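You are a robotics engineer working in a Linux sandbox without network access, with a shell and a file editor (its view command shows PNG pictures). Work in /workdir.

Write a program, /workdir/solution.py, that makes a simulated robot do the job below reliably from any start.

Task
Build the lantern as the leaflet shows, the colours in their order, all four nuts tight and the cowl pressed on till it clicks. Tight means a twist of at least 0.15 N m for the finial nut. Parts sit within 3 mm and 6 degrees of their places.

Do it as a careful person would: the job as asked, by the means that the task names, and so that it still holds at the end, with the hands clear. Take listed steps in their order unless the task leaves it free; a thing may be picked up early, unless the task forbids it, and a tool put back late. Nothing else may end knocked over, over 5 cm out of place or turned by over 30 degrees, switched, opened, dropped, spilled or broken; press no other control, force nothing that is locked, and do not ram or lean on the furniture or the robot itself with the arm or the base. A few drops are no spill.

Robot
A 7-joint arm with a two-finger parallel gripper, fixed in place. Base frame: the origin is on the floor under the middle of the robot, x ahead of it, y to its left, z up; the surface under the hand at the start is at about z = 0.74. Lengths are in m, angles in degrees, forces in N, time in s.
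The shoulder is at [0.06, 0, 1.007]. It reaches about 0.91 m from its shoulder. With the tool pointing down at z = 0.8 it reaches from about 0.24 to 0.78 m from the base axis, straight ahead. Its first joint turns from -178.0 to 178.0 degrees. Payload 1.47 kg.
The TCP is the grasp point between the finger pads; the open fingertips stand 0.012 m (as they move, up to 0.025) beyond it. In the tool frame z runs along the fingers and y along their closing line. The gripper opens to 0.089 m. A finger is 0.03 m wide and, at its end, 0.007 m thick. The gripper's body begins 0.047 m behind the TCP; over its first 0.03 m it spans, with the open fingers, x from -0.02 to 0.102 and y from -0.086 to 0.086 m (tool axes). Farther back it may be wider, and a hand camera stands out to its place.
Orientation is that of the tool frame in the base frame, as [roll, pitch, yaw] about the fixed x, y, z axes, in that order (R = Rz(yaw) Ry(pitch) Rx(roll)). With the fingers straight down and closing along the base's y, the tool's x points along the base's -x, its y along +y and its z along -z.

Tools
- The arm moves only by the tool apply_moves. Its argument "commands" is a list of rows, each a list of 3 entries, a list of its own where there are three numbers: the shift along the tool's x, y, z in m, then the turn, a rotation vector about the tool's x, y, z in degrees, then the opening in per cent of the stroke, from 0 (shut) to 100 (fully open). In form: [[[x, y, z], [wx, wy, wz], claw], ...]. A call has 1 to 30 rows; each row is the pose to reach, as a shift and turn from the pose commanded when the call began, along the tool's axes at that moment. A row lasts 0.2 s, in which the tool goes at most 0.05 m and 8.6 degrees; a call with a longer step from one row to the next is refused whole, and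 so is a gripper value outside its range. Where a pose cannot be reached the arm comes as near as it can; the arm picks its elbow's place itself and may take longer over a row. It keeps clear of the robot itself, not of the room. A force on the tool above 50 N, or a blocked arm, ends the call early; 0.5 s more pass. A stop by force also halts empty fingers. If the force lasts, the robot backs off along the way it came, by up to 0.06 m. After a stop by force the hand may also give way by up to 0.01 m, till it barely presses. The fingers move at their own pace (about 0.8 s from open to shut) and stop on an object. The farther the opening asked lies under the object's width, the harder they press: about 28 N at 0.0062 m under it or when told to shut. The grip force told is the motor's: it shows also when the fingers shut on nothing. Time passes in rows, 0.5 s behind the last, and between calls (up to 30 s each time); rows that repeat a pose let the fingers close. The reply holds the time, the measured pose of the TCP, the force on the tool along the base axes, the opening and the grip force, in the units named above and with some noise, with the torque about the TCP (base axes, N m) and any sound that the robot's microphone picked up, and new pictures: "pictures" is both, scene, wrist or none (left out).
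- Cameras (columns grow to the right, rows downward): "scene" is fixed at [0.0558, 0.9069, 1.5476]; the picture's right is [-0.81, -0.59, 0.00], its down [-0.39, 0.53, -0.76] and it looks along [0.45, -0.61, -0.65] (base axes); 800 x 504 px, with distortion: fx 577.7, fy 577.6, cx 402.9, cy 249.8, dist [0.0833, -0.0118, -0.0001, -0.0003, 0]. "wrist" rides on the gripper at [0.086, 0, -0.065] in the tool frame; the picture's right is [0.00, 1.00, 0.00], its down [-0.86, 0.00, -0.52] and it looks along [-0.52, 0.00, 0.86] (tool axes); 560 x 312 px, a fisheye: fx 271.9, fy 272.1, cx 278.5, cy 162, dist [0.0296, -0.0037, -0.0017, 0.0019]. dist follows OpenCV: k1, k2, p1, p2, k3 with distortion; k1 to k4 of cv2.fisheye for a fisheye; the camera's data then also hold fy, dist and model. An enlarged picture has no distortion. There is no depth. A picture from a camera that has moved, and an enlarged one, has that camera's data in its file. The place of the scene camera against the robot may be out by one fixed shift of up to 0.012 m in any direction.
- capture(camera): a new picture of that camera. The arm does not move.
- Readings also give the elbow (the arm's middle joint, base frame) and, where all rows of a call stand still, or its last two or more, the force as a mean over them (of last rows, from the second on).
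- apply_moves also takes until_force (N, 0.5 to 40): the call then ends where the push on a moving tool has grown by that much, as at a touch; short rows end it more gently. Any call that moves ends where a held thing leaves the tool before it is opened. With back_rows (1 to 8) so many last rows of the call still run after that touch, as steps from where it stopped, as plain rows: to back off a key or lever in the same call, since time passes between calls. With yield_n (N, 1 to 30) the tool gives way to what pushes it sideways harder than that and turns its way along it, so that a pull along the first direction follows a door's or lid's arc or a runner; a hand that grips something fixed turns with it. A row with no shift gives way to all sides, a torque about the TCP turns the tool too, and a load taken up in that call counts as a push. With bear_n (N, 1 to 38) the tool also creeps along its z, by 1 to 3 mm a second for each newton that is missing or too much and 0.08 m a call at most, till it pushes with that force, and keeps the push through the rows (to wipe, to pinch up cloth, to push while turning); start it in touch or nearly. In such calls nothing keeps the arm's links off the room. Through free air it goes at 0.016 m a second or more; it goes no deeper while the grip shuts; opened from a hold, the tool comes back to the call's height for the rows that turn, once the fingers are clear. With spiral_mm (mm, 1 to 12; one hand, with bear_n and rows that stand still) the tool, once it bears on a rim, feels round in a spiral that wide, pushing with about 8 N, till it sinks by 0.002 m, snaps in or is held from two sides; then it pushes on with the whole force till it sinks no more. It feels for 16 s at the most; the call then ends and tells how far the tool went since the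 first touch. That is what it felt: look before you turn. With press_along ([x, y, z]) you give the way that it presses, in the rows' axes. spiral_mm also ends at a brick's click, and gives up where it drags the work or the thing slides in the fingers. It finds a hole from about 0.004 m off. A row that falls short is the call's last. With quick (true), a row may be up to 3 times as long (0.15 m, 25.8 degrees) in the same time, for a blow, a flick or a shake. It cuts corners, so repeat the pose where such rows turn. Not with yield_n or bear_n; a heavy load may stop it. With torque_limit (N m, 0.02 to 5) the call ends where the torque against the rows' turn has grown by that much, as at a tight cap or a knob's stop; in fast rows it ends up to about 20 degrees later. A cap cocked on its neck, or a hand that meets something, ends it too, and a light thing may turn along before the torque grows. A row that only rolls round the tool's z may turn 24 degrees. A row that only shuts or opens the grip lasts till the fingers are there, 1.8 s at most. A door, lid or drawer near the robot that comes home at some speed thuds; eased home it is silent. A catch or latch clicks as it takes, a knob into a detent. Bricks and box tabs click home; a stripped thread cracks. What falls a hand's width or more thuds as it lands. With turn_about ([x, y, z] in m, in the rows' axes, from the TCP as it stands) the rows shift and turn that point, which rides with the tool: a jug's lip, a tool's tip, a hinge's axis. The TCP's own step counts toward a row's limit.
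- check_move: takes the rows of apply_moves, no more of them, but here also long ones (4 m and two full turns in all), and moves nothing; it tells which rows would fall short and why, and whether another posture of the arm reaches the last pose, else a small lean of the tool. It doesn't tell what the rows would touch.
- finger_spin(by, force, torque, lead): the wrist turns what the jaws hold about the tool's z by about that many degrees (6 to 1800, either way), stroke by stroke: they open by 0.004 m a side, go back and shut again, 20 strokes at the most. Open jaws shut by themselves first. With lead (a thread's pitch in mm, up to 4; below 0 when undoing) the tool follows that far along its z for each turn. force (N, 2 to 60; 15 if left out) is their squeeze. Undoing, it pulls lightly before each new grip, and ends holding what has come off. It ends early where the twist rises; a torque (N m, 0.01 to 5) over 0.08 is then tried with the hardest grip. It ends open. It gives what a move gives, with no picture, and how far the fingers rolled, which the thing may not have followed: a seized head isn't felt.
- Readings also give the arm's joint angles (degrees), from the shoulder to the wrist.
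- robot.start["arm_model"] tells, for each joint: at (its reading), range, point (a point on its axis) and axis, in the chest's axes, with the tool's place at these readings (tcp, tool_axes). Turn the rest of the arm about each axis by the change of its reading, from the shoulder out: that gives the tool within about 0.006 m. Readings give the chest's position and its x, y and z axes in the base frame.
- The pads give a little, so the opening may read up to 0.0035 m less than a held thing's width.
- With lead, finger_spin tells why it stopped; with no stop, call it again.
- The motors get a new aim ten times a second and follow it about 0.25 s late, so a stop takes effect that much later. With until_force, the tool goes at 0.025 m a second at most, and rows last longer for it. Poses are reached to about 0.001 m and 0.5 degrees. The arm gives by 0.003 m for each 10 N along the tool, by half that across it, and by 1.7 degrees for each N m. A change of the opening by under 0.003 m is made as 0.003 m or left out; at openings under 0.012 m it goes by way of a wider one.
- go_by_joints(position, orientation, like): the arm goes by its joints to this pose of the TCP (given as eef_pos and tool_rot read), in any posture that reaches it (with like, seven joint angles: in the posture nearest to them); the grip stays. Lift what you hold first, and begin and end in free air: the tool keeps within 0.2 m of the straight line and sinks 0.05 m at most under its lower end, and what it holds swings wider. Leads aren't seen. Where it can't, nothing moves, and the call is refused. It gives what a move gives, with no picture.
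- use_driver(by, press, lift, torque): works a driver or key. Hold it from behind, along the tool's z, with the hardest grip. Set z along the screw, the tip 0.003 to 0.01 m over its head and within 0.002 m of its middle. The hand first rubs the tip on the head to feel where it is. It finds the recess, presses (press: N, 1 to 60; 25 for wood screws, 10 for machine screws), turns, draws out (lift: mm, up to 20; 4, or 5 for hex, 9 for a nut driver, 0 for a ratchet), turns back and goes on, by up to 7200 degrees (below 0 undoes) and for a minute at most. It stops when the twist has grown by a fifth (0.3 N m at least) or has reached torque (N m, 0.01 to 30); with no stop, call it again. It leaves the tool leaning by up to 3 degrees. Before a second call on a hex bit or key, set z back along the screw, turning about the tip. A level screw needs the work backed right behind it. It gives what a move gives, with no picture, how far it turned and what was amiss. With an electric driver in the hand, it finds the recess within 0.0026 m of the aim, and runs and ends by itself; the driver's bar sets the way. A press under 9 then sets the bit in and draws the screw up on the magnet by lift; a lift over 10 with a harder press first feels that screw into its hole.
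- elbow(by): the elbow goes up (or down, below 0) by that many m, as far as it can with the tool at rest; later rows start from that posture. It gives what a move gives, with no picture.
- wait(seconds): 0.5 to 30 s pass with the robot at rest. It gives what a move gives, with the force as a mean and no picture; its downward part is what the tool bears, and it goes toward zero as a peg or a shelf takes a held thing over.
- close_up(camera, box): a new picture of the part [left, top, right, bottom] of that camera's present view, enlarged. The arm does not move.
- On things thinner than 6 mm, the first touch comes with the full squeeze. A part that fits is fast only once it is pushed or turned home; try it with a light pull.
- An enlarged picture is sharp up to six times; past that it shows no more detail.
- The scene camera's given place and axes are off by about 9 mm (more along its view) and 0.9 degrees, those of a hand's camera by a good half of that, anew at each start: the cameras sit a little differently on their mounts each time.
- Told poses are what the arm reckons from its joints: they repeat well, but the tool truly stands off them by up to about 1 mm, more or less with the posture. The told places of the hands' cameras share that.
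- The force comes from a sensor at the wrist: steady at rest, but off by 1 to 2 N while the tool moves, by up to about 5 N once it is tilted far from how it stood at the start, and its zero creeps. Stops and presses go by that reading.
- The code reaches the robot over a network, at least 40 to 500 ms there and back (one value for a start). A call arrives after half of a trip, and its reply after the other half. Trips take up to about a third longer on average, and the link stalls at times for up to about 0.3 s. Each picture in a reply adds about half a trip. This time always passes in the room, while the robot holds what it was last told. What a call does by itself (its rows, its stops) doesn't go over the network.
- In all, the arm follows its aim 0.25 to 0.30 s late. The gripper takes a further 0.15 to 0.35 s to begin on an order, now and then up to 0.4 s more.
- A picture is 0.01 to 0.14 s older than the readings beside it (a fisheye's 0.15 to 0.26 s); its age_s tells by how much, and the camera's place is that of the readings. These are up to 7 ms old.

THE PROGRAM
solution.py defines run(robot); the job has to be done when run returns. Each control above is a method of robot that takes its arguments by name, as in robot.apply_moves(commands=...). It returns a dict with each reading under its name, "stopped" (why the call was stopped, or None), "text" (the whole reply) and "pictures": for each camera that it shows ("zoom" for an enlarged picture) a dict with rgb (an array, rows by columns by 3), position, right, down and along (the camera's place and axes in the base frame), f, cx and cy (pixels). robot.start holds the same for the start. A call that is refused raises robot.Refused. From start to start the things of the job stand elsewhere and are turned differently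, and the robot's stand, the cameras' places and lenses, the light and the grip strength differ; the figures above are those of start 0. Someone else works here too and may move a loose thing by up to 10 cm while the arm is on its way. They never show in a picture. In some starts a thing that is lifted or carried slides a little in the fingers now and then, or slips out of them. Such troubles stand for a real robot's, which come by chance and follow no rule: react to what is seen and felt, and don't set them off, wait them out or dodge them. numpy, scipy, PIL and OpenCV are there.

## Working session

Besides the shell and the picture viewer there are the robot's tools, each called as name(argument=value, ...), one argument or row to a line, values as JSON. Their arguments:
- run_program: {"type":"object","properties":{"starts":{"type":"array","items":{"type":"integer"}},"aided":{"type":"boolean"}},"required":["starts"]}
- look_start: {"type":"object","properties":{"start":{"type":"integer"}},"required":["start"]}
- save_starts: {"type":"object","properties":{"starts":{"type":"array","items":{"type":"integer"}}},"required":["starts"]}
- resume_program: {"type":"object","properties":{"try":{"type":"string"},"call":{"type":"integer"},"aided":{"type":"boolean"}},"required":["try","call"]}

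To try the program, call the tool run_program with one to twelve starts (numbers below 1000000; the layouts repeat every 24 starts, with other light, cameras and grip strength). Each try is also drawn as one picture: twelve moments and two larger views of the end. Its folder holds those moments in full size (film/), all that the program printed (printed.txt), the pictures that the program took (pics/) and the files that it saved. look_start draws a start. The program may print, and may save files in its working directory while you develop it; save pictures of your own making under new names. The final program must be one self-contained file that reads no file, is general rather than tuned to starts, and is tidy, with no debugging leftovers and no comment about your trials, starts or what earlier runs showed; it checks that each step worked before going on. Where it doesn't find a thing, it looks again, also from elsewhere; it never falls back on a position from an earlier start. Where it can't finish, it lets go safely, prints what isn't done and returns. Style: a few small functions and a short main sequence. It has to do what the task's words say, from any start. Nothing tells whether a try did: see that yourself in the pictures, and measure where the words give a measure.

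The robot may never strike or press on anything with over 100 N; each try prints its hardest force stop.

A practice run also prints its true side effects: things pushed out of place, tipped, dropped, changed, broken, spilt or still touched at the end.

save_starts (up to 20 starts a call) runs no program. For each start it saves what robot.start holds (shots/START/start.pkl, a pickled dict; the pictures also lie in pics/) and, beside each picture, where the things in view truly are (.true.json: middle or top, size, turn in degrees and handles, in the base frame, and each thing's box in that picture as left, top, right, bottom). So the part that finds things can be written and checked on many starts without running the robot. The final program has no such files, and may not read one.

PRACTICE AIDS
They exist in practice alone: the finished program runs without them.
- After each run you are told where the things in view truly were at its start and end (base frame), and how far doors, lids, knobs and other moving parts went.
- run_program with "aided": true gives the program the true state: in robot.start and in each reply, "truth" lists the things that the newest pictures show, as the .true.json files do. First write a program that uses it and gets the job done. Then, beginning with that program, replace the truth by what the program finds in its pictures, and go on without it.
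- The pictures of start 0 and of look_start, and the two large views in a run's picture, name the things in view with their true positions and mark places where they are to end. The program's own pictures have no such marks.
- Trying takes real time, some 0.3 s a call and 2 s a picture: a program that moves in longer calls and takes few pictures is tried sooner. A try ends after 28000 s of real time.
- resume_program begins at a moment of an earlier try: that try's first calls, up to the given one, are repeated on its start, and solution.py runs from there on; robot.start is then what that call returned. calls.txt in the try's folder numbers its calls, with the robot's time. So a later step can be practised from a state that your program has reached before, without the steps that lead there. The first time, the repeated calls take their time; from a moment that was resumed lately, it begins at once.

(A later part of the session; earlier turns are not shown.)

```bash
cd /workdir && ls runs/057_start88 | head -20 && grep -v "^    move\|^    miss" runs/057_start88/log1.txt | cut -c1-190 | sed -n 1,140p
```

```text
calls.txt
film
film.png
log1.txt
log2.txt
pics
printed.txt
solution.py
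views.pkl
SOCKET
  NOTE posture [90.4, -40.9, -57.6, 107.6, -33.8, 96.1, -143.6] 5.6 [5.37 0.45 1.1  0.   0.  ]
  NOTE now [7.4, -5.1, -1.9, 100.8, -0.2, 84.5, 0.5]
calibrated [-0.61  2.09 -0.02  0.03  0.    0.02  0.68  1.69  9.61  0.45 -0.23 -0.21] 0.68 [0.5492 0.1004 0.74   0.0285 0.0025 0.0165]
  inspect #16 [39] [715.1  47.  740. ] sup 0.71 t 78 err [-0.9 -0.  -0. ] tilt 0/0
  grasp price 0.0 roll -4 tilt 0 lean 0
  near #17 [41] [715.3  46.7 739.9] sup 0.51 t 83 err [-0.7 -0.3 -0.1] tilt 0/0
  seat price 11.6 [11.59  0.5   0.78  3.43  0.  ]
  down 6 [ 0.8 -0.2  7.3  0.2 -0.1  0.1] [0.0, 0.2, 0.2] [-0.04, 0.03, 0.0] 
  down 12 [ 0.3 -0.2  5.8  0.2 -0.2  0.1] [0.2, 0.2, -0.1] [-0.03, 0.02, 0.0] 
  hold #18 [50] [548.4 100.  769.3] sup 0.26 t 105 err [-0.6 -1.  -0.7] tilt 1/0
    held change [-0.5 -0.2 -5.8 -0.2 -0.1 -0. ] 0.0435
  down 6 [ 0.8 -0.  -0.4  0.1  0.1  0.1] [-0.1, -0.1, 1.2] [-0.02, 0.0, 0.0] 
CANDLE
  inspect #19 [57] [ 410.9 -366.5  740. ] sup 0.94 t 122 err [-1.1  0.5 -0. ] tilt 0/0
  grasp price 0.0 roll 1 tilt 0 lean 0
  near #20 [59] [ 411.1 -366.3  740.4] sup 0.78 t 126 err [-0.9  0.7  0.4] tilt 0/0
  seat price 6.2 [11.59  0.5   0.8   3.43  0.3 ]
  down 6 [ 1.2  0.1  0.5 -0.  -0.1 -0.2] [0.3, 0.2, 1.0] [-0.03, 0.02, -0.01] 
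POST
  inspect #21 [70] [664.  -88.4 765. ] sup 0.50 t 157 err [-1.   0.6 -0.5] tilt 0/0 dyaw 0.0
  grasp price 1.0 roll -81 tilt 0 lean 0
  near #22 [72] [664.5 -88.3 764.5] sup 0.60 t 163 err [-0.5  0.7 -1. ] tilt 0/0 dyaw -0.1
  NOTE fake push [-0.27 -6.56  0.    0.    0.   -0.62]
  seat price 0.3 [ 14.73   0.56   0.85 -15.34  -0.1 ]
  down 5 [  0.1   0.3 120.2  -0.1   0.2  -0.2] [0.3, 0.2, 0.6] [-0.01, 0.03, 0.0]
  down 5 [  1.    0.1 120.6   0.2  -0.2   0.3] [0.3, 0.2, 0.4] [-0.03, 0.02, 0.0]
  down 5 [  0.3   0.3 120.3   0.1  -0.1  -0.2] [0.3, 0.3, 0.5] [-0.03, 0.0, -0.01]
  down 5 [  0.8  -0.3 120.1   0.1  -0.1  -0.2] [0.2, 0.2, 0.5] [-0.03, 0.03, 0.01]
  down 5 [ -0.1  -0.3 117.8  -0.1   0.2  -0.2] [0.0, -0.2, 0.6] [-0.04, 0.03, 0.0]
  down 5 [  0.4   0.2 120.5  -0.   -0.    0.3] [0.2, 0.4, 0.2] [-0.06, -0.02, 0.0]
  down 5 [  0.1   0.1 120.1  -0.   -0.   -0.2] [0.2, 0.3, 0.1] [-0.03, -0.04, 0.0]
  down 5 [  0.7  -0.  120.   -0.   -0.   -0.2] [0.4, 0.3, 0.2] [-0.04, 0.01, 0.0]
  down 5 [  0.7   0.7 120.7   0.1  -0.2   0. ] [0.3, 0.4, 0.1] [-0.04, -0.04, 0.0]
  down 5 [  1.2   0.1 120.5   0.1  -0.2   0. ] [0.3, 0.3, 0.1] [-0.02, -0.02, -0.01]
  down 5 [  0.6   0.3 120.6   0.1  -0.2   0. ] [0.1, 0.3, 0.3] [-0.01, -0.02, 0.0]
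  down 5 [  1.4   0.2 117.6   0.1  -0.4   0. ] [0.5, 0.4, 0.7] [-0.05, -0.03, 0.0]
  down 5 [  0.4  -0.2 117.7  -0.2  -0.    0. ] [0.6, 0.4, 0.4] [-0.04, -0.05, -0.01]
SETBACK the post does not go into its seat 0.02 None t 313 [ 599.  140. 1007.] [-65. 228. 145.]
  park 0.0 lean 0 [-37.17   0.52   0.84   7.17  -0.1 ]
  set down [ 1.6  0.5  1.7  0.2 -0.2  0.1] [0.1, 0.4, 0.2] [-20.5, 19.6, -17.8, 115.2, 8.5, 46.3, -13.2]
  NOTE base [ 0.17  6.52 -0.   -0.   -0.    0.59] 0.45
  TRUTH [('corner post', [0.474, -0.313, 0.793], 0), ('corner post', [0.666, -0.149, 0.818], 0), ('corner post', [0.668, -0.209, 0.818], 0), ('corner post', [0.669, -0.269, 0.818], 0)]
  inspect #39 [159] [ 473.2 -312.6  740. ] sup 0.59 t 410 err [-0.8  0.4 -0.5] tilt 0/0 dyaw 0.3
  grasp price 0.3 roll 7 tilt 0 lean 0
  near #41 [161] [ 473.  -312.7  739.4] sup 0.61 t 416 err [-1.   0.3 -1.1] tilt 0/0 dyaw 0.5
  seat price 0.3 [ 15.44   0.56   0.85 -15.45  -0.1 ]
  down 6 [ 0.2  0.4  0.1  0.2 -0.1 -0.1] [-0.2, 0.6, 0.4] [-0.08, 0.11, 0.01] 
POST
  inspect #42 [176] [ 665.7 -148.5  765. ] sup 0.60 t 466 err [-0.3  0.5 -0.5] tilt 0/0 dyaw 0.6
  grasp price 0.8 roll -75 tilt 0 lean 0
  near #44 [178] [ 665.8 -148.3  764.4] sup 0.62 t 471 err [-0.2  0.7 -1.1] tilt 0/0 dyaw 0.5
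  NOTE fake error -2.8 0.0
  seat price 0.3 [ 5.53  0.54  0.85 -5.54 -0.1 ]
  down 5 [  0.7   0.1 120.2   0.1  -0.3   0. ] [0.3, 0.3, 0.1] [-0.04, 0.05, -0.01]
  down 5 [  0.1  -0.2 120.1  -0.1   0.1   0. ] [0.7, 0.5, 0.0] [-0.05, 0.05, 0.0]
  down 5 [  0.2  -0.  120.1  -0.1   0.1   0. ] [0.4, 0.0, 0.6] [0.0, 0.06, 0.0]
  down 5 [  0.7   0.3 120.1   0.2  -0.3   0. ] [0.4, 0.3, 0.6] [-0.04, 0.06, -0.01]
  down 5 [  0.6   0.9 120.1   0.2  -0.2   0. ] [0.1, 0.6, 0.4] [-0.07, -0.01, -0.01]
  down 5 [  0.4   0.1 120.2   0.1  -0.2   0. ] [0.5, 0.4, 0.4] [-0.05, 0.04, 0.0]
  down 5 [  0.1  -0.6 119.7  -0.1   0.1   0. ] [0.4, 0.1, 0.7] [-0.06, 0.06, 0.0]
  down 5 [  0.1  -0.2 120.2  -0.1   0.1   0. ] [0.3, 0.1, 0.3] [-0.03, 0.03, 0.0]
  down 5 [  0.4   0.2 120.1   0.1  -0.2   0. ] [0.7, 0.4, 0.2] [-0.05, 0.06, 0.0]
  down 6 [ 0.   0.1  0.   0.2 -0.1 -0.1] [0.1, 0.4, 0.9] [-0.05, 0.05, 0.0] 
POST
  inspect #45 [219] [ 666.7 -208.4  765. ] sup 0.56 t 611 err [-0.3  0.6 -0.5] tilt 0/0 dyaw -0.9
  grasp price 0.8 roll -71 tilt 0 lean 0
  near #47 [221] [ 667.  -208.3  764.5] sup 0.61 t 616 err [-0.   0.7 -1. ] tilt 0/0 dyaw -0.1
  NOTE fake error -2.5 0.0
  seat price 0.3 [ 18.49   0.47   0.85 -18.5    0.1 ]
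  down 5 [  0.5  -0.2 120.3  -0.   -0.3   0.1] [0.4, 0.5, 0.5] [-0.06, 0.08, 0.0]
  down 5 [  0.9  -0.3 120.2  -0.   -0.3   0.1] [0.6, 0.3, 0.5] [-0.05, 0.11, 0.0]
  down 5 [  0.6  -0.4 120.3  -0.2  -0.1   0.1] [0.6, 0.3, 0.3] [-0.04, 0.08, 0.0]
  down 6 [-0.7 -0.2 -0.  -0.  -0.1  0. ] [0.1, 0.5, 0.7] [-0.07, 0.2, 0.0] 
POST
  inspect #48 [244] [ 667.8 -268.4  765. ] sup 0.56 t 695 err [-1.2  0.6 -0.5] tilt 0/0 dyaw -1.1
  grasp price 0.3 roll 24 tilt 0 lean 0
  near #50 [246] [ 667.5 -268.4  764.4] sup 0.59 t 703 err [-1.5  0.6 -1.1] tilt 0/0 dyaw -0.4
  NOTE fake error 0.1 -1.7
  seat price 1.2 [ 6.55  0.44  0.85 -6.56 -0.  ]
  down 5 [ -0.1  -0.1 120.5  -0.   -0.    0.2] [0.7, 0.3, 0.8] [-0.05, 0.13, 0.01]
  down 5 [  0.4  -0.3 120.3  -0.   -0.   -0.3] [0.7, 0.6, 0.5] [-0.09, 0.1, 0.0]
  down 6 [ 0.6  0.2  0.1 -0.  -0.  -0.2] [0.4, 0.5, 0.8] [-0.08, 0.14, 0.0] 
GREEN PANE
  inspect #51 [264] [590.9 336.6 752. ] sup 0.65 t 764 err [-0.1  0.6 -0. ] tilt 0/0 dyaw -0.3
  grasp price 0.5 roll 47 tilt 0 lean 0
  near #52 [266] [590.9 337.  751.9] sup 0.50 t 771 err [-0.1  1.  -0.1] tilt 0/0 dyaw -0.4
  NOTE fake error -2.4 0.0
  seat price 0.0 [ 16.79   0.51   0.85 -16.8    0.1 ]
  down 6 [ 0.   0.3  1.2 -0.2 -0.   0.3] [0.1, 0.1, 0.7] [-0.06, 0.18, 0.0] 
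RED PANE
  NOTE posture [-18.3, 9.3, 39.2, 86.1, -5.6, 86.5, 21.0] 807.5 [16.8   0.45  1.1  -0.    0.  ]
  NOTE now [14.4, -5.3, 2.3, 101.0, 0.3, 84.4, 0.0]
  inspect #53 [280] [689.1 318.6 752. ] sup 0.66 t 815 err [-0.9  0.6 -0. ] tilt 0/0 dyaw -0.2
  grasp price 3.6 roll 53 tilt 10 lean 0
  near #54 [282] [689.3 319.3 751.9] sup 0.63 t 822 err [-0.7  1.3 -0.1] tilt 0/0 dyaw -0.5
  NOTE fake push [ 2.61 -5.3   0.    0.    0.    2.61]
  seat price 1.7 [10.39  0.55  0.86 82.22 10.23]
  down 5 [  0.2  -0.7 101.3  -0.1   0.3   0.2] [1.1, 0.5, 0.5] [-0.12, 0.14, 0.04]
  down 5 [  0.4  -0.6 101.3  -0.1   0.2  -0.3] [1.0, 0.5, 0.2] [-0.11, 0.15, 0.03]
  down 5 [  0.4  -0.4 101.3  -0.1   0.2   0.2] [0.9, 0.6, 0.7] [-0.11, 0.14, 0.04]
  down 5 [  0.2  -0.7 101.3  -0.1   0.1   0.2] [1.0, 0.6, 0.4] [-0.11, 0.15, 0.03]
  down 5 [ -0.4  -1.2 101.2  -0.4   0.3  -0.3] [1.2, 0.6, 0.4] [-0.1, 0.19, 0.04]
  down 5 [ -0.2  -1.3 101.6  -0.4   0.1  -0.3] [1.1, 0.6, 0.6] [-0.1, 0.18, 0.03]
  down 5 [ -0.6  -0.6 101.2   0.2   0.3   0.1] [1.0, 0.4, 0.9] [-0.1, 0.16, 0.04]
  down 5 [  0.   -0.6 101.5  -0.2   0.1   0.2] [1.1, 0.7, 0.5] [-0.1, 0.17, 0.03]
  down 5 [  1.1  -1.2 101.6  -0.3  -0.3  -0.3] [1.4, 1.7, 0.5] [-0.06, 0.12, 0.04]
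  down 5 [ -0.5  -1.1 101.2  -0.    0.3  -0.2] [1.2, 0.6, 0.8] [-0.06, 0.17, 0.04]
  down 5 [ -0.3   0.4 101.1  -0.    0.3  -0.2] [1.2, 0.6, 0.9] [-0.12, 0.16, 0.03]
  down 5 [  0.1  -0.5 101.3   0.1   0.    0.3] [1.0, 0.5, 0.4] [-0.07, 0.16, 0.03]
  down 5 [  0.2  -0.5 101.1  -0.1   0.3  -0.2] [1.1, 0.6, 0.6] [-0.1, 0.16, 0.02]
SETBACK the red pane does not go into its seat 0.0041 None t 964 [601. 101. 988.] [ -88. -220.  139.]
  NOTE posture [-25.4, 17.8, 39.7, 77.7, -1.0, 86.6, -79.6] 968.3 [10.53  0.45  1.1   0.    0.  ]
  NOTE now [6.3, -5.4, 4.0, 101.2, 0.3, 84.1, -0.3]
  set down [ 1.3  0.1 -0.1  0.  -0.   0. ] [1.4, 0.5, 0.4] [18.0, 51.6, 11.5, 62.5, -0.8, 60.6, -54.5]
  NOTE base [-2.45  5.49 -0.    0.   -0.   -2.59] 0.36
  TRUTH [('red pane', [0.692, 0.319, 0.802], 3)]
  inspect #71 [369] [693.3 318.8 752. ] sup 0.63 t 1056 err [ 1.3 -0.2 -0. ] tilt 3/0 dyaw -0.3
  grasp price 3.0 roll 53 tilt 10 lean 0
  near #72 [371] [693.9 319.2 751.8] sup 0.57 t 1063 err [ 1.9  0.2 -0.2] tilt 3/0 dyaw -0.3
  seat price 1.7 [10.43  0.55  0.85 82.17 10.03]
  down 5 [ -0.1  -0.9 101.1  -0.    0.1  -0. ] [1.0, 0.5, 0.9] [-0.13, 0.16, 0.03]
  down 5 [  0.   -1.  101.3  -0.    0.1  -0. ] [0.8, 0.7, 0.9] [-0.16, 0.13, 0.04]
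  down 5 [ -0.3  -0.9 101.3  -0.    0.1  -0. ] [0.9, 0.7, 1.3] [-0.17, 0.11, 0.04]
  down 5 [  0.2  -0.5 101.3  -0.    0.1  -0. ] [0.7, 0.8, 0.8] [-0.16, 0.11, 0.03]
  down 5 [  0.2  -0.4 101.3  -0.    0.1  -0. ] [0.7, 0.7, 1.0] [-0.15, 0.11, 0.03]
  down 5 [  0.1  -0.7 101.   -0.    0.1  -0. ] [0.7, 0.8, 1.0] [-0.15, 0.1, 0.03]
  down 5 [  0.   -0.7 101.3  -0.    0.1  -0. ] [0.9, 1.0, 0.8] [-0.15, 0.14, 0.03]
  down 5 [ -0.3  -0.4 101.1  -0.2   0.3   0.1] [0.7, 0.9, 0.3] [-0.14, 0.11, 0.03]
  down 5 [  0.4  -1.2 101.5  -0.1  -0.2   0.1] [1.9, 1.7, 0.2] [-0.06, 0.03, 0.07]
  down 5 [ -0.2  -0.6 101.5  -0.   -0.1  -0. ] [0.9, 1.0, 0.6] [-0.13, 0.11, 0.03]
  down 5 [ -0.5  -0.4 101.3  -0.1   0.3   0.1] [0.8, 0.6, 0.5] [-0.12, 0.13, 0.03]
  down 5 [ -0.6  -0.7 101.1  -0.1   0.3  -0. ] [0.8, 0.6, 1.0] [-0.15, 0.13, 0.03]
  down 5 [ -0.2  -0.7 101.5  -0.1   0.    0.1] [0.7, 0.6, 0.5] [-0.14, 0.11, 0.02]
SETBACK the red pane does not go into its seat 0.0041 None t 1204 [601. 101. 988.] [ -93. -220.  139.]
  set down [-0.  -0.3 20.   0.1 -0.1  0.1] [1.0, 0.5, 0.3] [13.7, 53.0, 19.9, 58.4, -8.3, 64.6, -51.5]
  NOTE base [-2.35  5.52 -0.   -0.   -0.   -2.59] 0.39
  TRUTH [('red pane', [0.665, 0.324, 0.812], 33)]
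  NOTE posture [-17.7, 1.6, 31.4, 93.5, -0.8, 85.3, -132.3] 1283.3 [13.11  0.45  1.1   0.    0.  ]
  NOTE now [3.7, -5.2, 8.9, 100.8, 0.7, 84.4, -0.6]
```

```bash
cd /workdir && for s in 116 84 85 86 87; do echo "=== $s"; grep -v "^    move\|^    miss" runs/057_start$s/log1.txt | awk '/^  down 5 /{n++; next} {if(n){print "  ("n" x down 5)"; n=0}; print}' | grep -v "NOTE posture\|NOTE now\|grasp price\|  near\|  inspect\|seat price\|held change\|  hold" | cut -c1-130 | head -75; done
```

```text
=== 116
SOCKET
calibrated [-1.35 -5.39  0.52 -0.01 -0.05 -0.04  5.96  8.1  -8.54  0.25  0.21  0.26] 0.73 [ 0.6006  0.1002  0.7405 -0.0078 -0.0533
  park 2.0 lean 0 [-27.62   0.46   0.77  -2.38  19.9 ]
  set down [ 0.6  0.4 -0.1  0.   0.  -0.1] [-0.1, 0.2, 0.0] [-11.1, 14.9, -11.4, 145.6, 25.2, 0.2, -16.7]
  down 6 [ 0.2  0.2 -0.   0.1 -0.1 -0.1] [-0.4, 0.1, 0.8] [-0.06, 0.01, -0.02] 
CANDLE
  down 6 [-0.   0.3  0.4 -0.1  0.1  0. ] [0.3, 0.3, 0.4] [-0.05, 0.03, 0.0] 
POST
  NOTE fake push [ 1.32  6.34  0.    0.    0.   -1.98]
  (13 x down 5)
SETBACK the post does not go into its seat 0.0199 None t 285 [ 653.  151. 1006.] [ 42. 209. 145.]
  park 0.0 lean 0 [-27.61   0.46   0.84  -2.39  -0.2 ]
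  set down [-0.4  0.6 -0.3  0.2 -0.1 -0.1] [0.2, 0.3, 0.3] [-13.7, 9.7, -14.1, 128.7, 3.9, 41.9, -0.4]
  NOTE base [-1.05 -6.59 -0.   -0.   -0.    1.9 ] 0.51
  TRUTH [('corner post', [0.47, -0.214, 0.793], 0), ('corner post', [0.619, -0.117, 0.818], 0), ('corner post', [0.627, -0.176, 0.
  down 6 [ 0.2  0.1  0.1  0.1  0.1 -0.1] [0.0, 0.5, 0.2] [-0.1, 0.06, 0.0] 
POST
  NOTE fake error -0.1 -2.6
  (7 x down 5)
  down 6 [-0.4  0.3  0.2  0.  -0.1 -0.2] [-0.4, 0.6, -0.2] [-0.15, 0.11, 0.01] 
POST
  NOTE fake error 1.9 0.0
  down 6 [ 0.8 -0.1  0.1  0.  -0.2 -0.2] [1.0, 0.5, -0.1] [-0.11, -0.02, -0.01] 
POST
  NOTE fake error 1.5 -0.8
  down 6 [ 1.3 -0.1  0.2 -0.1 -0.2  0. ] [1.1, 0.7, 0.2] [-0.07, -0.06, -0.01] 
GREEN PANE
  NOTE fake push [5.61 0.89 0.   0.   0.   2.25]
  (13 x down 5)
SETBACK the green pane does not go into its seat 0.004 None t 748 [606. 148. 987.] [  21. -161.  140.]
  set down [ 0.3 -1.2 20.  -0.2 -0.   0.1] [0.7, 0.6, 0.1] [13.9, 33.9, 21.0, 89.2, -13.2, 59.1, -56.4]
  NOTE base [-5.58 -0.74 -0.   -0.   -0.   -2.31] 0.45
  TRUTH [('green pane', [0.581, 0.309, 0.802], 4)]
  down 6 [ 0.6  0.4  0.8  0.   0.1 -0. ] [0.1, 0.1, 0.3] [-0.07, 0.08, 0.0] 
RED PANE
  NOTE fake error 2.5 0.0
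  down 6 [ 1.5 -0.1  1.4 -0.1 -0.2  0.1] [0.0, 2.3, 0.3] [0.01, -0.01, 0.01] 
YELLOW PANE
  NOTE fake error 1.4 -1.2
  down 6 [ 0.9 -0.2  1.4  0.   0.1  0.2] [0.5, 0.6, 0.4] [-0.09, 0.08, 0.0] 
BLUE PANE
  NOTE fake error -1.7 -0.9
  (2 x down 5)
  down 6 [-0.1 -0.3  1.2  0.3 -0.  -0.3] [0.2, 0.3, 0.3] [-0.1, 0.09, 0.01] 
ROOF
  down 6 [-0.1  0.3  0.7  0.1 -0.   0.2] [0.1, 0.9, -2.9] [-0.11, -0.13, -0.02] 
=== 84
SOCKET
calibrated [ 0.48 -3.03  0.55  0.04 -0.04 -0.11  1.85  3.49  3.1  -0.18  0.17  0.33] 0.67 [ 0.6495  0.2006  0.7406  0.0414 -0.0368
  down 6 [ 0.5  0.1 -0.   0.1  0.   0. ] [-0.5, 0.1, 0.7] [-0.05, -0.08, 0.0] 
CANDLE
  down 6 [-0.5  0.8  0.8  0.1 -0.2  0.2] [-0.2, 0.4, 0.9] [-0.02, -0.01, 0.0] 
POST
  NOTE fake push [-1.39 -7.17  0.    0.    0.    0.53]
  (13 x down 5)
SETBACK the post does not go into its seat 0.0201 None t 277 [ 698.  240. 1010.] [-36. 213. 145.]
  park 1.0 lean 0 [-1.04  0.46  0.84  1.04 10.  ]
  set down [ 0.1 -0.   0.3  0.  -0.   0.1] [-0.3, -0.3, 1.0] [-4.1, 4.6, 3.0, 138.1, -0.1, 27.4, -1.2]
  NOTE base [ 1.57  7.35 -0.   -0.   -0.   -0.6 ] 0.42
  TRUTH [('corner post', [0.521, -0.009, 0.793], 0), ('corner post', [0.747, -0.032, 0.818], 0), ('corner post', [0.76, -0.09, 0.8
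  down 6 [-0.2  0.3  0.   0.1  0.  -0.1] [-0.1, -0.5, 0.7] [0.06, 0.07, 0.02] 
POST
  NOTE fake error -2.7 0.0
  (3 x down 5)
  down 6 [-0.1  0.5 -0.1  0.1 -0.3 -0.2] [-0.4, -0.9, 0.2] [-0.02, 0.07, 0.02] 
POST
  NOTE fake error 2.0 0.0
  down 6 [ 1.1 -0.6  0.4 -0.   0.   0.1] [1.2, -0.5, 1.2] [0.06, -0.06, -0.01] 
POST
  NOTE fake error 2.2 0.0
  (1 x down 5)
  down 6 [ 0.9 -0.   0.4  0.1  0.1 -0.1] [0.2, -0.4, 1.2] [0.01, 0.08, 0.0] 
GREEN PANE
  NOTE fake error 2.7 0.1
  down 6 [ 1.2 -0.5  1.  -0.1 -0.1  0.1] [2.9, 0.0, 0.9] [0.07, 0.03, -0.04] 
RED PANE
  NOTE fake error 0.6 -2.7
  (6 x down 5)
  down 6 [-0.1 -0.3  1.3 -0.1  0.  -0.1] [-0.1, -0.3, 0.6] [-0.06, -0.03, -0.02] 
YELLOW PANE
  NOTE fake error -1.9 0.0
  down 6 [ 0.2  0.1  0.8 -0.   0.   0.1] [-0.5, -0.7, 0.8] [0.09, -0.01, -0.02] 
BLUE PANE
  NOTE fake push [0.4  5.71 0.   0.   0.   2.36]
  (13 x down 5)
SETBACK the blue pane does not go into its seat 0.004 None t 925 [604. 207. 988.] [ -41. -189.  139.]
  set down [ 0.8 -0.1 -0.3 -0.   0.   0.1] [-0.1, -0.5, 0.5] [25.4, 52.1, 11.2, 61.4, -0.4, 61.8, -57.9]
  NOTE base [-0.73 -5.69 -0.    0.   -0.   -2.32] 0.38
  TRUTH [('blue pane', [0.644, 0.396, 0.802], 0)]
  (13 x down 5)
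SETBACK the blue pane does not go into its seat 0.004 None t 1145 [604. 207. 988.] [ -40. -191.  139.]
  set down [-0.6 -0.4  0.   0.1  0.   0. ] [0.4, -0.4, 0.8] [25.6, 52.0, 10.8, 61.3, 0.1, 61.9, -58.1]
  NOTE base [-0.73 -5.75  0.   -0.   -0.   -2.42] 0.34
  TRUTH [('blue pane', [0.644, 0.395, 0.802], 0)]
  (13 x down 5)
SETBACK the blue pane does not go into its seat 0.004 None t 1369 [604. 207. 988.] [ -40. -190.  139.]
  set down [ 1.   0.1 19.7 -0.   0.1  0.3] [0.4, -0.5, 0.8] [25.8, 51.1, 10.8, 59.8, 0.0, 64.4, -58.0]
  NOTE base [-0.9  -5.8  -0.   -0.   -0.   -2.34] 0.34
  TRUTH [('blue pane', [0.644, 0.391, 0.802], 0)]
  (13 x down 5)
SETBACK the blue pane does not go into its seat 0.004 None t 1589 [603. 209. 988.] [ -41. -185.  139.]
  set down [ 0.9  0.4 -0.1 -0.   0.   0.1] [0.1, -1.0, 0.9] [25.7, 51.5, 10.4, 62.2, 0.3, 61.5, -58.2]
  NOTE base [-0.69 -5.68 -0.   -0.   -0.   -2.36] 0.35
  TRUTH [('blue pane', [0.644, 0.391, 0.802], 0)]
  (13 x down 5)
SETBACK the blue pane does not go into its seat 0.004 None t 1813 [604. 207. 987.] [ -39. -186.  139.]
  set down [-1.3  0.3 19.7  0.2  0.3 -0.3] [0.3, -0.8, -0.4] [24.5, 50.4, 12.4, 61.2, -1.6, 64.0, -56.8]
  NOTE base [-0.71 -5.72 -0.   -0.   -0.   -2.32] 0.34
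  TRUTH [('blue pane', [0.646, 0.388, 0.802], 3)]
  (8 x down 5)
  down 6 [-0.3 -1.2  0.9 -0.1  0.1 -0.7] [1.4, -1.2, 1.2] [0.02, -0.01, -0.11] 
ROOF
  down 6 [ 0.9  0.1 15.6  0.  -0.3  0.2] [0.0, -1.0, -1.1] [0.08, 0.06, 0.03] 
  down 12 [ 0.7 -0.2 15.6 -0.  -0.4  0.1] [0.1, -0.7, -1.1] [0.14, 0.07, 0.06] 
  down 6 [ 1.   0.6 15.4  0.3 -0.3 -0.2] [-0.2, -1.4, -0.9] [0.1, 0.02, 0.03] 
  down 12 [ 0.7  1.2 15.5  0.4 -0.4 -0.2] [-0.5, -1.2, -1.1] [-0.05, 0.0, -0.01] 
  down 6 [ 1.1  0.4 15.9  0.1 -0.1 -0.1] [0.1, -0.9, -1.1] [0.05, 0.09, 0.03] 
  down 12 [ 0.9  0.8 15.7  0.2 -0.4 -0.1] [0.5, -0.6, -0.4] [-0.03, 0.11, 0.04] 
  down 6 [ 0.2 -0.  15.5  0.2  0.1  0.3] [-0.2, -1.3, -1.1] [0.11, 0.06, 0.05] 
  down 12 [ 0.9  0.3 15.4  0.3 -0.3  0.3] [0.3, -1.0, -0.9] [0.01, 0.07, 0.06] 
  down 6 [ 0.2 -0.2 15.8 -0.  -0.1 -0.2] [-0.5, -0.8, -1.5] [0.07, 0.0, 0.02] 
  down 12 [ 0.5  0.3 15.8 -0.  -0.1 -0.2] [-0.4, -1.1, -1.3] [0.03, 0.01, 0.02] 
=== 85
SOCKET
calibrated [-0.52  8.3   0.46  0.01 -0.08 -0.12 -1.99 -3.05 -1.02  0.33 -0.36 -0.38] 0.70 [ 0.5009  0.2     0.7405  0.0055 -0.0817
  down 6 [-0.6 -0.5  1.   0.1 -0.  -0.1] [-0.1, 0.0, -0.8] [0.0, -0.02, 0.01] 
CANDLE
  down 6 [-0.  -0.3  0.1  0.1  0.2  0. ] [-0.6, -0.3, 0.3] [0.04, 0.0, 0.0] 
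POST
  NOTE fake push [-1.39 -7.17  0.    0.    0.    0.53]
  (13 x down 5)
SETBACK the post does not go into its seat 0.0199 None t 251 [ 549.  240. 1008.] [-140.  157.  145.]
  park 0.0 lean 0 [-14.55   0.53   0.84  -0.45   0.1 ]
  set down [ 0.7  0.   4.7  0.  -0.1  0. ] [-0.2, 0.0, 0.3] [-4.0, 19.7, -11.3, 113.7, 5.2, 46.9, -3.2]
  NOTE base [ 1.33  7.28 -0.   -0.    0.   -0.63] 0.47
  TRUTH [('corner post', [0.57, -0.132, 0.793], 0), ('corner post', [0.695, 0.023, 0.818], 0), ('corner post', [0.703, -0.036, 0.8
  down 6 [-0.2  0.7 -0.1  0.2  0.2  0.3] [-0.3, -0.7, 0.4] [0.09, 0.07, 0.0] 
POST
  NOTE fake error -2.7 0.0
  (9 x down 5)
  down 6 [-0.7  0.4 -0.   0.3  0.2  0.1] [-0.3, -0.7, 0.0] [0.11, 0.03, 0.0] 
POST
SETBACK the arm was stopped: stopped in row 6: the held thing left the tool; the commanded pose is now the measured one 0.0 None t
  TRUTH [('corner post', [0.548, 0.248, 0.807], 0), ('corner post', [0.548, 0.152, 0.807], 0), ('corner post', [0.702, -0.036, 0.8
  NOTE fake error 2.0 0.0
  down 6 [ 1.4 -0.7  2.2 -0.3 -0.2 -0.1] [1.4, -0.5, -0.2] [0.08, -0.04, 0.02] 
  down 12 [ 1.9 -0.7  2.1 -0.2 -0.3 -0.1] [1.6, 0.1, -0.6] [0.09, -0.12, 0.02] 
  down 6 [ 1.   0.5 -0.6  0.2 -0.1 -0.1] [0.1, -1.3, -0.5] [0.02, 0.05, 0.0] 
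POST
SETBACK the arm was stopped: stopped in row 6: the held thing left the tool; the commanded pose is now the measured one 0.0 None t
  TRUTH [('corner post', [0.548, 0.248, 0.807], 0), ('corner post', [0.548, 0.152, 0.807], 0), ('corner post', [0.452, 0.248, 0.80
  NOTE fake error 2.2 0.0
  down 6 [ 1.7  0.2 -0.   0.1 -0.1 -0.2] [3.3, 0.1, -0.5] [0.06, 0.01, 0.01] 
GREEN PANE
  NOTE fake error 2.7 0.1
  down 6 [ 0.8  0.3  6.4  0.1 -0.   0.1] [0.1, -0.7, 0.1] [0.06, 0.02, -0.01] 
  stop at 0.2 [0.2, -0.6, 0.5] 
  pressed 0.1 [-0.8, -0.5, 3.3] 
RED PANE
  NOTE fake error 0.6 -2.7
  (13 x down 5)
SETBACK the red pane does not go into its seat 0.0041 None t 894 [553. 202. 985.] [  12. -240.  138.]
  set down [ 0.2 -0.9 20.1 -0.2 -0.1 -0.2] [0.5, -0.6, -0.4] [33.7, 42.8, 13.6, 73.0, -10.4, 65.2, -53.4]
  NOTE base [ 0.08 -0.01 -0.   -0.    0.    0.07] 0.38
  TRUTH [('red pane', [0.512, 0.437, 0.812], 33)]
SETBACK the red pane is not where it was seen 0.0281 None t 964 [442. 369. 928.] None
  TRUTH [('red pane', [0.512, 0.437, 0.812], 33)]
SETBACK the red pane has been moved 0.018 None t 1005 [524. 433. 902.] None
  TRUTH [('red pane', [0.512, 0.437, 0.812], 33)]
SETBACK the red pane is not where it was seen 0.03 None t 1035 [438. 374. 926.] None
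  TRUTH [('red pane', [0.512, 0.437, 0.812], 33)]
SETBACK the red pane is not where it was seen 0.042 None t 1068 [440. 369. 928.] None
  TRUTH [('red pane', [0.512, 0.437, 0.812], 33)]
SETBACK the red pane has been moved 0.018 None t 1108 [525. 433. 902.] None
  TRUTH [('red pane', [0.512, 0.437, 0.812], 33)]
SETBACK the red pane is not where it was seen 0.03 None t 1142 [442. 369. 928.] None
  TRUTH [('red pane', [0.512, 0.437, 0.812], 33)]
SETBACK the red pane is not where it was seen 0.042 None t 1176 [442. 369. 928.] None
  TRUTH [('red pane', [0.512, 0.437, 0.812], 33)]
SETBACK the red pane has been moved 0.018 None t 1217 [523. 436. 902.] None
  TRUTH [('red pane', [0.512, 0.437, 0.812], 33)]
SETBACK the red pane has been moved 0.018 None t 1253 [525. 435. 902.] None
GAVE UP
Traceback (most recent call last):
  File "solution.py", line 1377, in run
    do_step(hand, bench, kind, seat)
    ~~~~~~~^^^^^^^^^^^^^^^^^^^^^^^^^
  File "solution.py", line 1346, in do_step
    raise DeadEnd(f"the {kind.name} could not be fitted")
<run_path>.DeadEnd: the red pane could not be fitted

=== 86
SOCKET
calibrated [-0.46 -0.77  0.45 -0.03  0.01  0.05  0.31 -1.89  7.5   0.1  -0.03  0.26] 0.70 [ 0.4985  0.2495  0.7405 -0.0336  0.013 
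  down 6 [ 0.2  0.4 -0.2 -0.1  0.1 -0. ] [0.5, -0.3, 0.5] [0.02, 0.07, 0.0] 
CANDLE
  down 6 [-0.1  0.3  0.6  0.2 -0.   0.1] [0.0, -0.3, 0.1] [0.02, 0.04, 0.01] 
POST
  NOTE fake push [-0.05  7.28  0.    0.    0.   -2.12]
SETBACK the arm was stopped: stopped in row 10: the held thing left the tool; the commanded pose is now the measured one 0.0 None 
  TRUTH [('corner post', [0.691, 0.132, 0.818], 0), ('corner post', [0.692, 0.072, 0.818], 0), ('corner post', [0.665, 0.118, 0.81
  (13 x down 5)
SETBACK the post does not go into its seat 0.02 None t 307 [ 550.  301. 1008.] [-141.  349.  145.]
  park 0.0 lean 0 [7.83 0.52 0.84 7.17 0.  ]
  set down [ 0.4  0.1  1.2 -0.2 -0.2 -0.2] [0.0, -0.3, 0.4] [25.3, 18.8, -18.3, 116.4, 7.8, 45.8, -12.4]
  NOTE base [ 0.26 -7.18 -0.    0.    0.    2.09] 0.46
  TRUTH [('corner post', [0.691, 0.132, 0.818], 0), ('corner post', [0.692, 0.072, 0.818], 0), ('corner post', [0.665, 0.118, 0.81
  down 6 [ 0.2  0.3  0.2 -0.2  0.1  0.1] [0.1, -0.6, 0.3] [0.05, 0.07, -0.03] 
POST
  NOTE fake error -2.6 0.0
  (3 x down 5)
  down 6 [-0.1  0.8 -0.2  0.2 -0.  -0.2] [-0.5, -0.3, -0.2] [0.09, 0.1, -0.02] 
POST
  NOTE fake error -2.2 1.8
  (9 x down 5)
  down 6 [ 0.2 -1.2  5.4 -0.1 -0.  -0. ] [0.8, -4.5, 1.3] [0.02, 0.04, -0.01] 
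  down 12 [ 0.4 -1.1  5.3 -0.1 -0.1 -0. ] [0.5, -4.7, 1.5] [0.0, -0.04, -0.01] 
  (1 x down 5)
  down 6 [-0.1  0.3 -2.5  0.   0.1  0.1] [-0.2, -0.8, 0.3] [0.06, 0.01, -0.01] 
  stop at -1.3 [0.4, -0.4, 0.5] 
  pressed -1.4 [0.1, -0.4, 4.7] 
POST
SETBACK the hand cannot get at the post 0.0124 None t 672 [710.  80. 963.] None
  TRUTH [('corner post', [0.453, 0.298, 0.807], 0), ('corner post', [0.548, 0.202, 0.807], 0), ('corner post', [0.669, 0.12, 0.818
  NOTE fake error 2.7 0.0
  (1 x down 5)
  down 6 [ 1.5  0.6 -0.4  0.1 -0.3  0.1] [1.4, -0.3, 0.0] [0.05, -0.03, -0.01] 
GREEN PANE
  NOTE fake push [ 4.11 -5.98  0.    0.    0.   -0.22]
  (13 x down 5)
SETBACK the green pane does not go into its seat 0.0041 None t 885 [505. 290. 987.] [  73. -130.  140.]
  set down [ 0.3  0.2 24.6  0.1  0.1  0.1] [0.5, -0.7, -0.8] [27.3, 24.9, 24.5, 102.6, -12.3, 55.3, -36.5]
  NOTE base [-4.08  6.05 -0.   -0.   -0.    0.24] 0.33
  TRUTH [('green pane', [0.432, 0.421, 0.802], 0)]
  (13 x down 5)
SETBACK the green pane does not go into its seat 0.0041 None t 1087 [504. 290. 986.] [  74. -131.  139.]
  set down [-0.3 -0.7  0.3 -0.2  0.1 -0.2] [0.1, -0.4, 0.6] [25.8, 27.1, 25.9, 104.4, -14.9, 51.7, -34.8]
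  NOTE base [-3.94  5.99 -0.   -0.   -0.    0.32] 0.38
  TRUTH [('green pane', [0.432, 0.421, 0.802], 0)]
  (13 x down 5)
SETBACK the green pane does not go into its seat 0.0041 None t 1288 [505. 290. 986.] [  73. -131.  139.]
  set down [ 0.  -0.4 -0.1 -0.1  0.1 -0. ] [0.7, -0.7, 0.5] [25.7, 27.3, 26.0, 104.1, -14.9, 51.9, -35.0]
  NOTE base [-3.98  6.07 -0.    0.   -0.    0.3 ] 0.36
  TRUTH [('green pane', [0.432, 0.421, 0.802], 0)]
SETBACK the arm was stopped: stopped in row 5: the held thing left the tool; the commanded pose is now the measured one 0.0 None t
  TRUTH [('green pane', [0.432, 0.42, 0.802], 0)]
  (13 x down 5)
SETBACK the green pane does not go into its seat 0.0041 None t 1535 [504. 290. 986.] [  73. -130.  139.]
  set down [ 0.2 -1.3 19.8 -0.3  0.1 -0.2] [0.5, -1.0, 0.7] [13.4, 29.1, 40.8, 102.8, -22.7, 56.2, -30.1]
  NOTE base [-3.94  5.97 -0.    0.   -0.    0.23] 0.37
  TRUTH [('green pane', [0.432, 0.421, 0.802], 0)]
  (13 x down 5)
SETBACK the green pane does not go into its seat 0.0041 None t 1739 [505. 290. 986.] [  74. -130.  139.]
  set down [-0.6 -0.5  0.2 -0.2  0.2  0. ] [0.1, -1.0, 0.1] [42.6, 25.0, 6.8, 104.4, -4.2, 51.0, -42.1]
  NOTE base [-3.98  5.99 -0.    0.   -0.    0.21] 0.36
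  TRUTH [('green pane', [0.432, 0.42, 0.802], 0)]
  (13 x down 5)
SETBACK the green pane does not go into its seat 0.0041 None t 1941 [504. 290. 985.] [  72. -129.  138.]
  set down [ 0.2 -0.7 19.9 -0.3  0.   0.1] [0.6, -1.0, 0.9] [30.9, 24.4, 20.2, 103.4, -10.7, 53.9, -38.0]
  NOTE base [-4.12  6.07 -0.    0.    0.    0.22] 0.34
  TRUTH [('green pane', [0.432, 0.419, 0.802], 0)]
  (13 x down 5)
SETBACK the green pane does not go into its seat 0.0041 None t 2128 [505. 290. 986.] [  73. -129.  139.]
  set down [-0.  -0.  10.4 -0.   0.   0.1] [0.4, -1.3, 1.1] [24.7, 26.3, 27.1, 103.8, -14.6, 53.3, -35.2]
  NOTE base [-4.03  5.9  -0.    0.   -0.    0.28] 0.39
  TRUTH [('green pane', [0.43, 0.419, 0.802], 2)]
  (13 x down 5)
=== 87
SOCKET
calibrated [ 5.97  5.57  0.41  0.01 -0.04 -0.01 -1.79 -7.51 -5.01  0.08 -0.06  0.46] 0.71 [ 0.5496  0.2004  0.7404  0.0113 -0.0415
  down 6 [ 0.5  0.1  0.1 -0.   0.  -0.3] [0.0, 0.1, 0.5] [-0.01, -0.02, 0.0] 
CANDLE
  down 6 [ 1.1 -0.8  0.7 -0.   0.  -0.1] [-0.1, 0.2, 0.5] [-0.01, -0.05, 0.0] 
POST
  NOTE fake error -1.7 -0.3
  (3 x down 5)
  down 6 [ 0.   0.3 -0.1 -0.  -0.2 -0.1] [-0.2, -0.5, 0.2] [0.07, -0.05, -0.01] 
POST
  NOTE fake error -2.7 0.0
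  (9 x down 5)
  down 6 [ 0.6  0.   0.2 -0.2 -0.2  0. ] [-1.0, -0.7, 0.6] [0.07, -0.06, 0.01] 
POST
  NOTE fake push [-7.32 -1.01  0.    0.    0.    1.36]
  (9 x down 5)
  down 6 [-0.4  1.7  5.   0.1  0.   0.1] [-0.7, 2.7, 0.2] [0.07, -0.05, 0.04] 
  down 12 [-0.4  1.7  4.9  0.1  0.1 -0. ] [-1.4, 0.9, 0.7] [0.06, -0.07, 0.03] 
  down 6 [-0.5  1.9  3.6  0.1  0.   0.1] [-0.7, 2.3, -0.1] [0.02, -0.08, 0.03] 
  down 12 [-0.4  1.8  3.6  0.1  0.1  0.1] [-2.2, 1.3, 0.9] [0.09, -0.04, 0.01] 
  down 6 [-0.3  3.9 29.3  0.4 -0.2  0.6] [-0.7, 0.0, -2.2] [0.07, -0.06, 0.01] 
  down 12 [-0.6  3.5  3.5 -0.  -0.1  0.5] [-1.1, -0.3, 1.1] [0.04, -0.07, 0.0] 
  (3 x down 5)
SETBACK the post does not go into its seat 0.0199 None t 502 [ 495.  245. 1007.] [-143.  201.  144.]
  park 0.0 lean 0 [49.4   0.51  0.84 -4.4  -0.1 ]
  set down [ 0.   0.3 -0.8 -0.   0.1  0.2] [-0.6, -0.5, 0.6] [29.0, 18.5, 21.5, 117.5, -9.4, 45.8, 10.8]
  NOTE base [ 7.36  0.87 -0.    0.    0.   -1.38] 0.48
  TRUTH [('corner post', [0.391, 0.387, 0.793], 0), ('corner post', [0.598, 0.248, 0.807], 0), ('corner post', [0.598, 0.152, 0.80
  down 6 [0.2 0.  0.  0.2 0.  0.1] [-0.5, -0.2, 0.3] [0.03, -0.08, -0.01] 
POST
  NOTE fake error 3.0 0.0
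  (5 x down 5)
  down 6 [ 0.8 -0.2  0.1 -0.  -0.1  0. ] [-0.7, 0.2, 0.9] [-0.02, -0.11, 0.0] 
GREEN PANE
  NOTE fake error -1.3 1.6
  (4 x down 5)
  down 6 [ 0.5  0.2  1.  -0.2  0.   0.1] [-0.8, -0.1, 0.3] [0.01, -0.12, -0.01] 
RED PANE
  NOTE fake error -1.7 0.0
  (1 x down 5)
  down 6 [-1.2  0.   0.2  0.   0.1  0. ] [-0.9, -1.2, 0.2] [-0.09, -0.14, -0.11] 
YELLOW PANE
  NOTE fake error -2.3 0.0
  down 6 [ 0.3 -0.2  1.1 -0.1  0.1  0. ] [-1.2, 0.1, 0.7] [-0.03, -0.16, 0.0] 
BLUE PANE
  NOTE fake push [-3.8   7.14  0.    0.    0.   -1.26]
  (13 x down 5)
SETBACK the blue pane does not go into its seat 0.004 None t 1004 [496. 204. 990.] [-145. -219.  139.]
  set down [ 0.4 -0.1 -0.2  0.2 -0.2 -0.1] [-1.6, 0.5, 0.2] [8.7, 61.5, 44.1, 59.1, -21.7, 61.2, -58.5]
  NOTE base [ 3.98 -7.02 -0.   -0.   -0.    1.25] 0.35
  TRUTH [('blue pane', [0.642, 0.426, 0.802], 0)]
  (13 x down 5)
SETBACK the blue pane does not go into its seat 0.004 None t 1195 [496. 205. 990.] [-145. -219.  139.]
  set down [-0.   0.1 -0.   0.2 -0.1 -0.3] [-0.8, 0.5, -0.5] [18.7, 55.3, 22.9, 60.2, 0.0, 58.9, -67.5]
  NOTE base [ 4.02 -6.95  0.    0.    0.    1.23] 0.35
  TRUTH [('blue pane', [0.642, 0.425, 0.802], 0)]
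  (13 x down 5)
SETBACK the blue pane does not go into its seat 0.004 None t 1388 [496. 204. 989.] [-145. -219.  138.]
  set down [ 0.4 -0.8 -0.  -0.1 -0.2 -0.1] [-1.3, 0.2, -0.7] [11.4, 59.0, 37.8, 60.0, -15.7, 59.7, -60.6]
  NOTE base [ 3.86 -6.97 -0.    0.   -0.    1.24] 0.40
  TRUTH [('blue pane', [0.642, 0.425, 0.802], 0)]
  down 6 [ 0.5  0.3  1.  -0.1  0.  -0.2] [-0.8, 0.0, -0.4] [0.07, -0.18, -0.05] 
ROOF
  down 6 [ 1.1  0.3  0.5  0.2 -0.1  0.1] [-1.1, 0.5, -2.9] [-0.08, -0.19, -0.04] 
```

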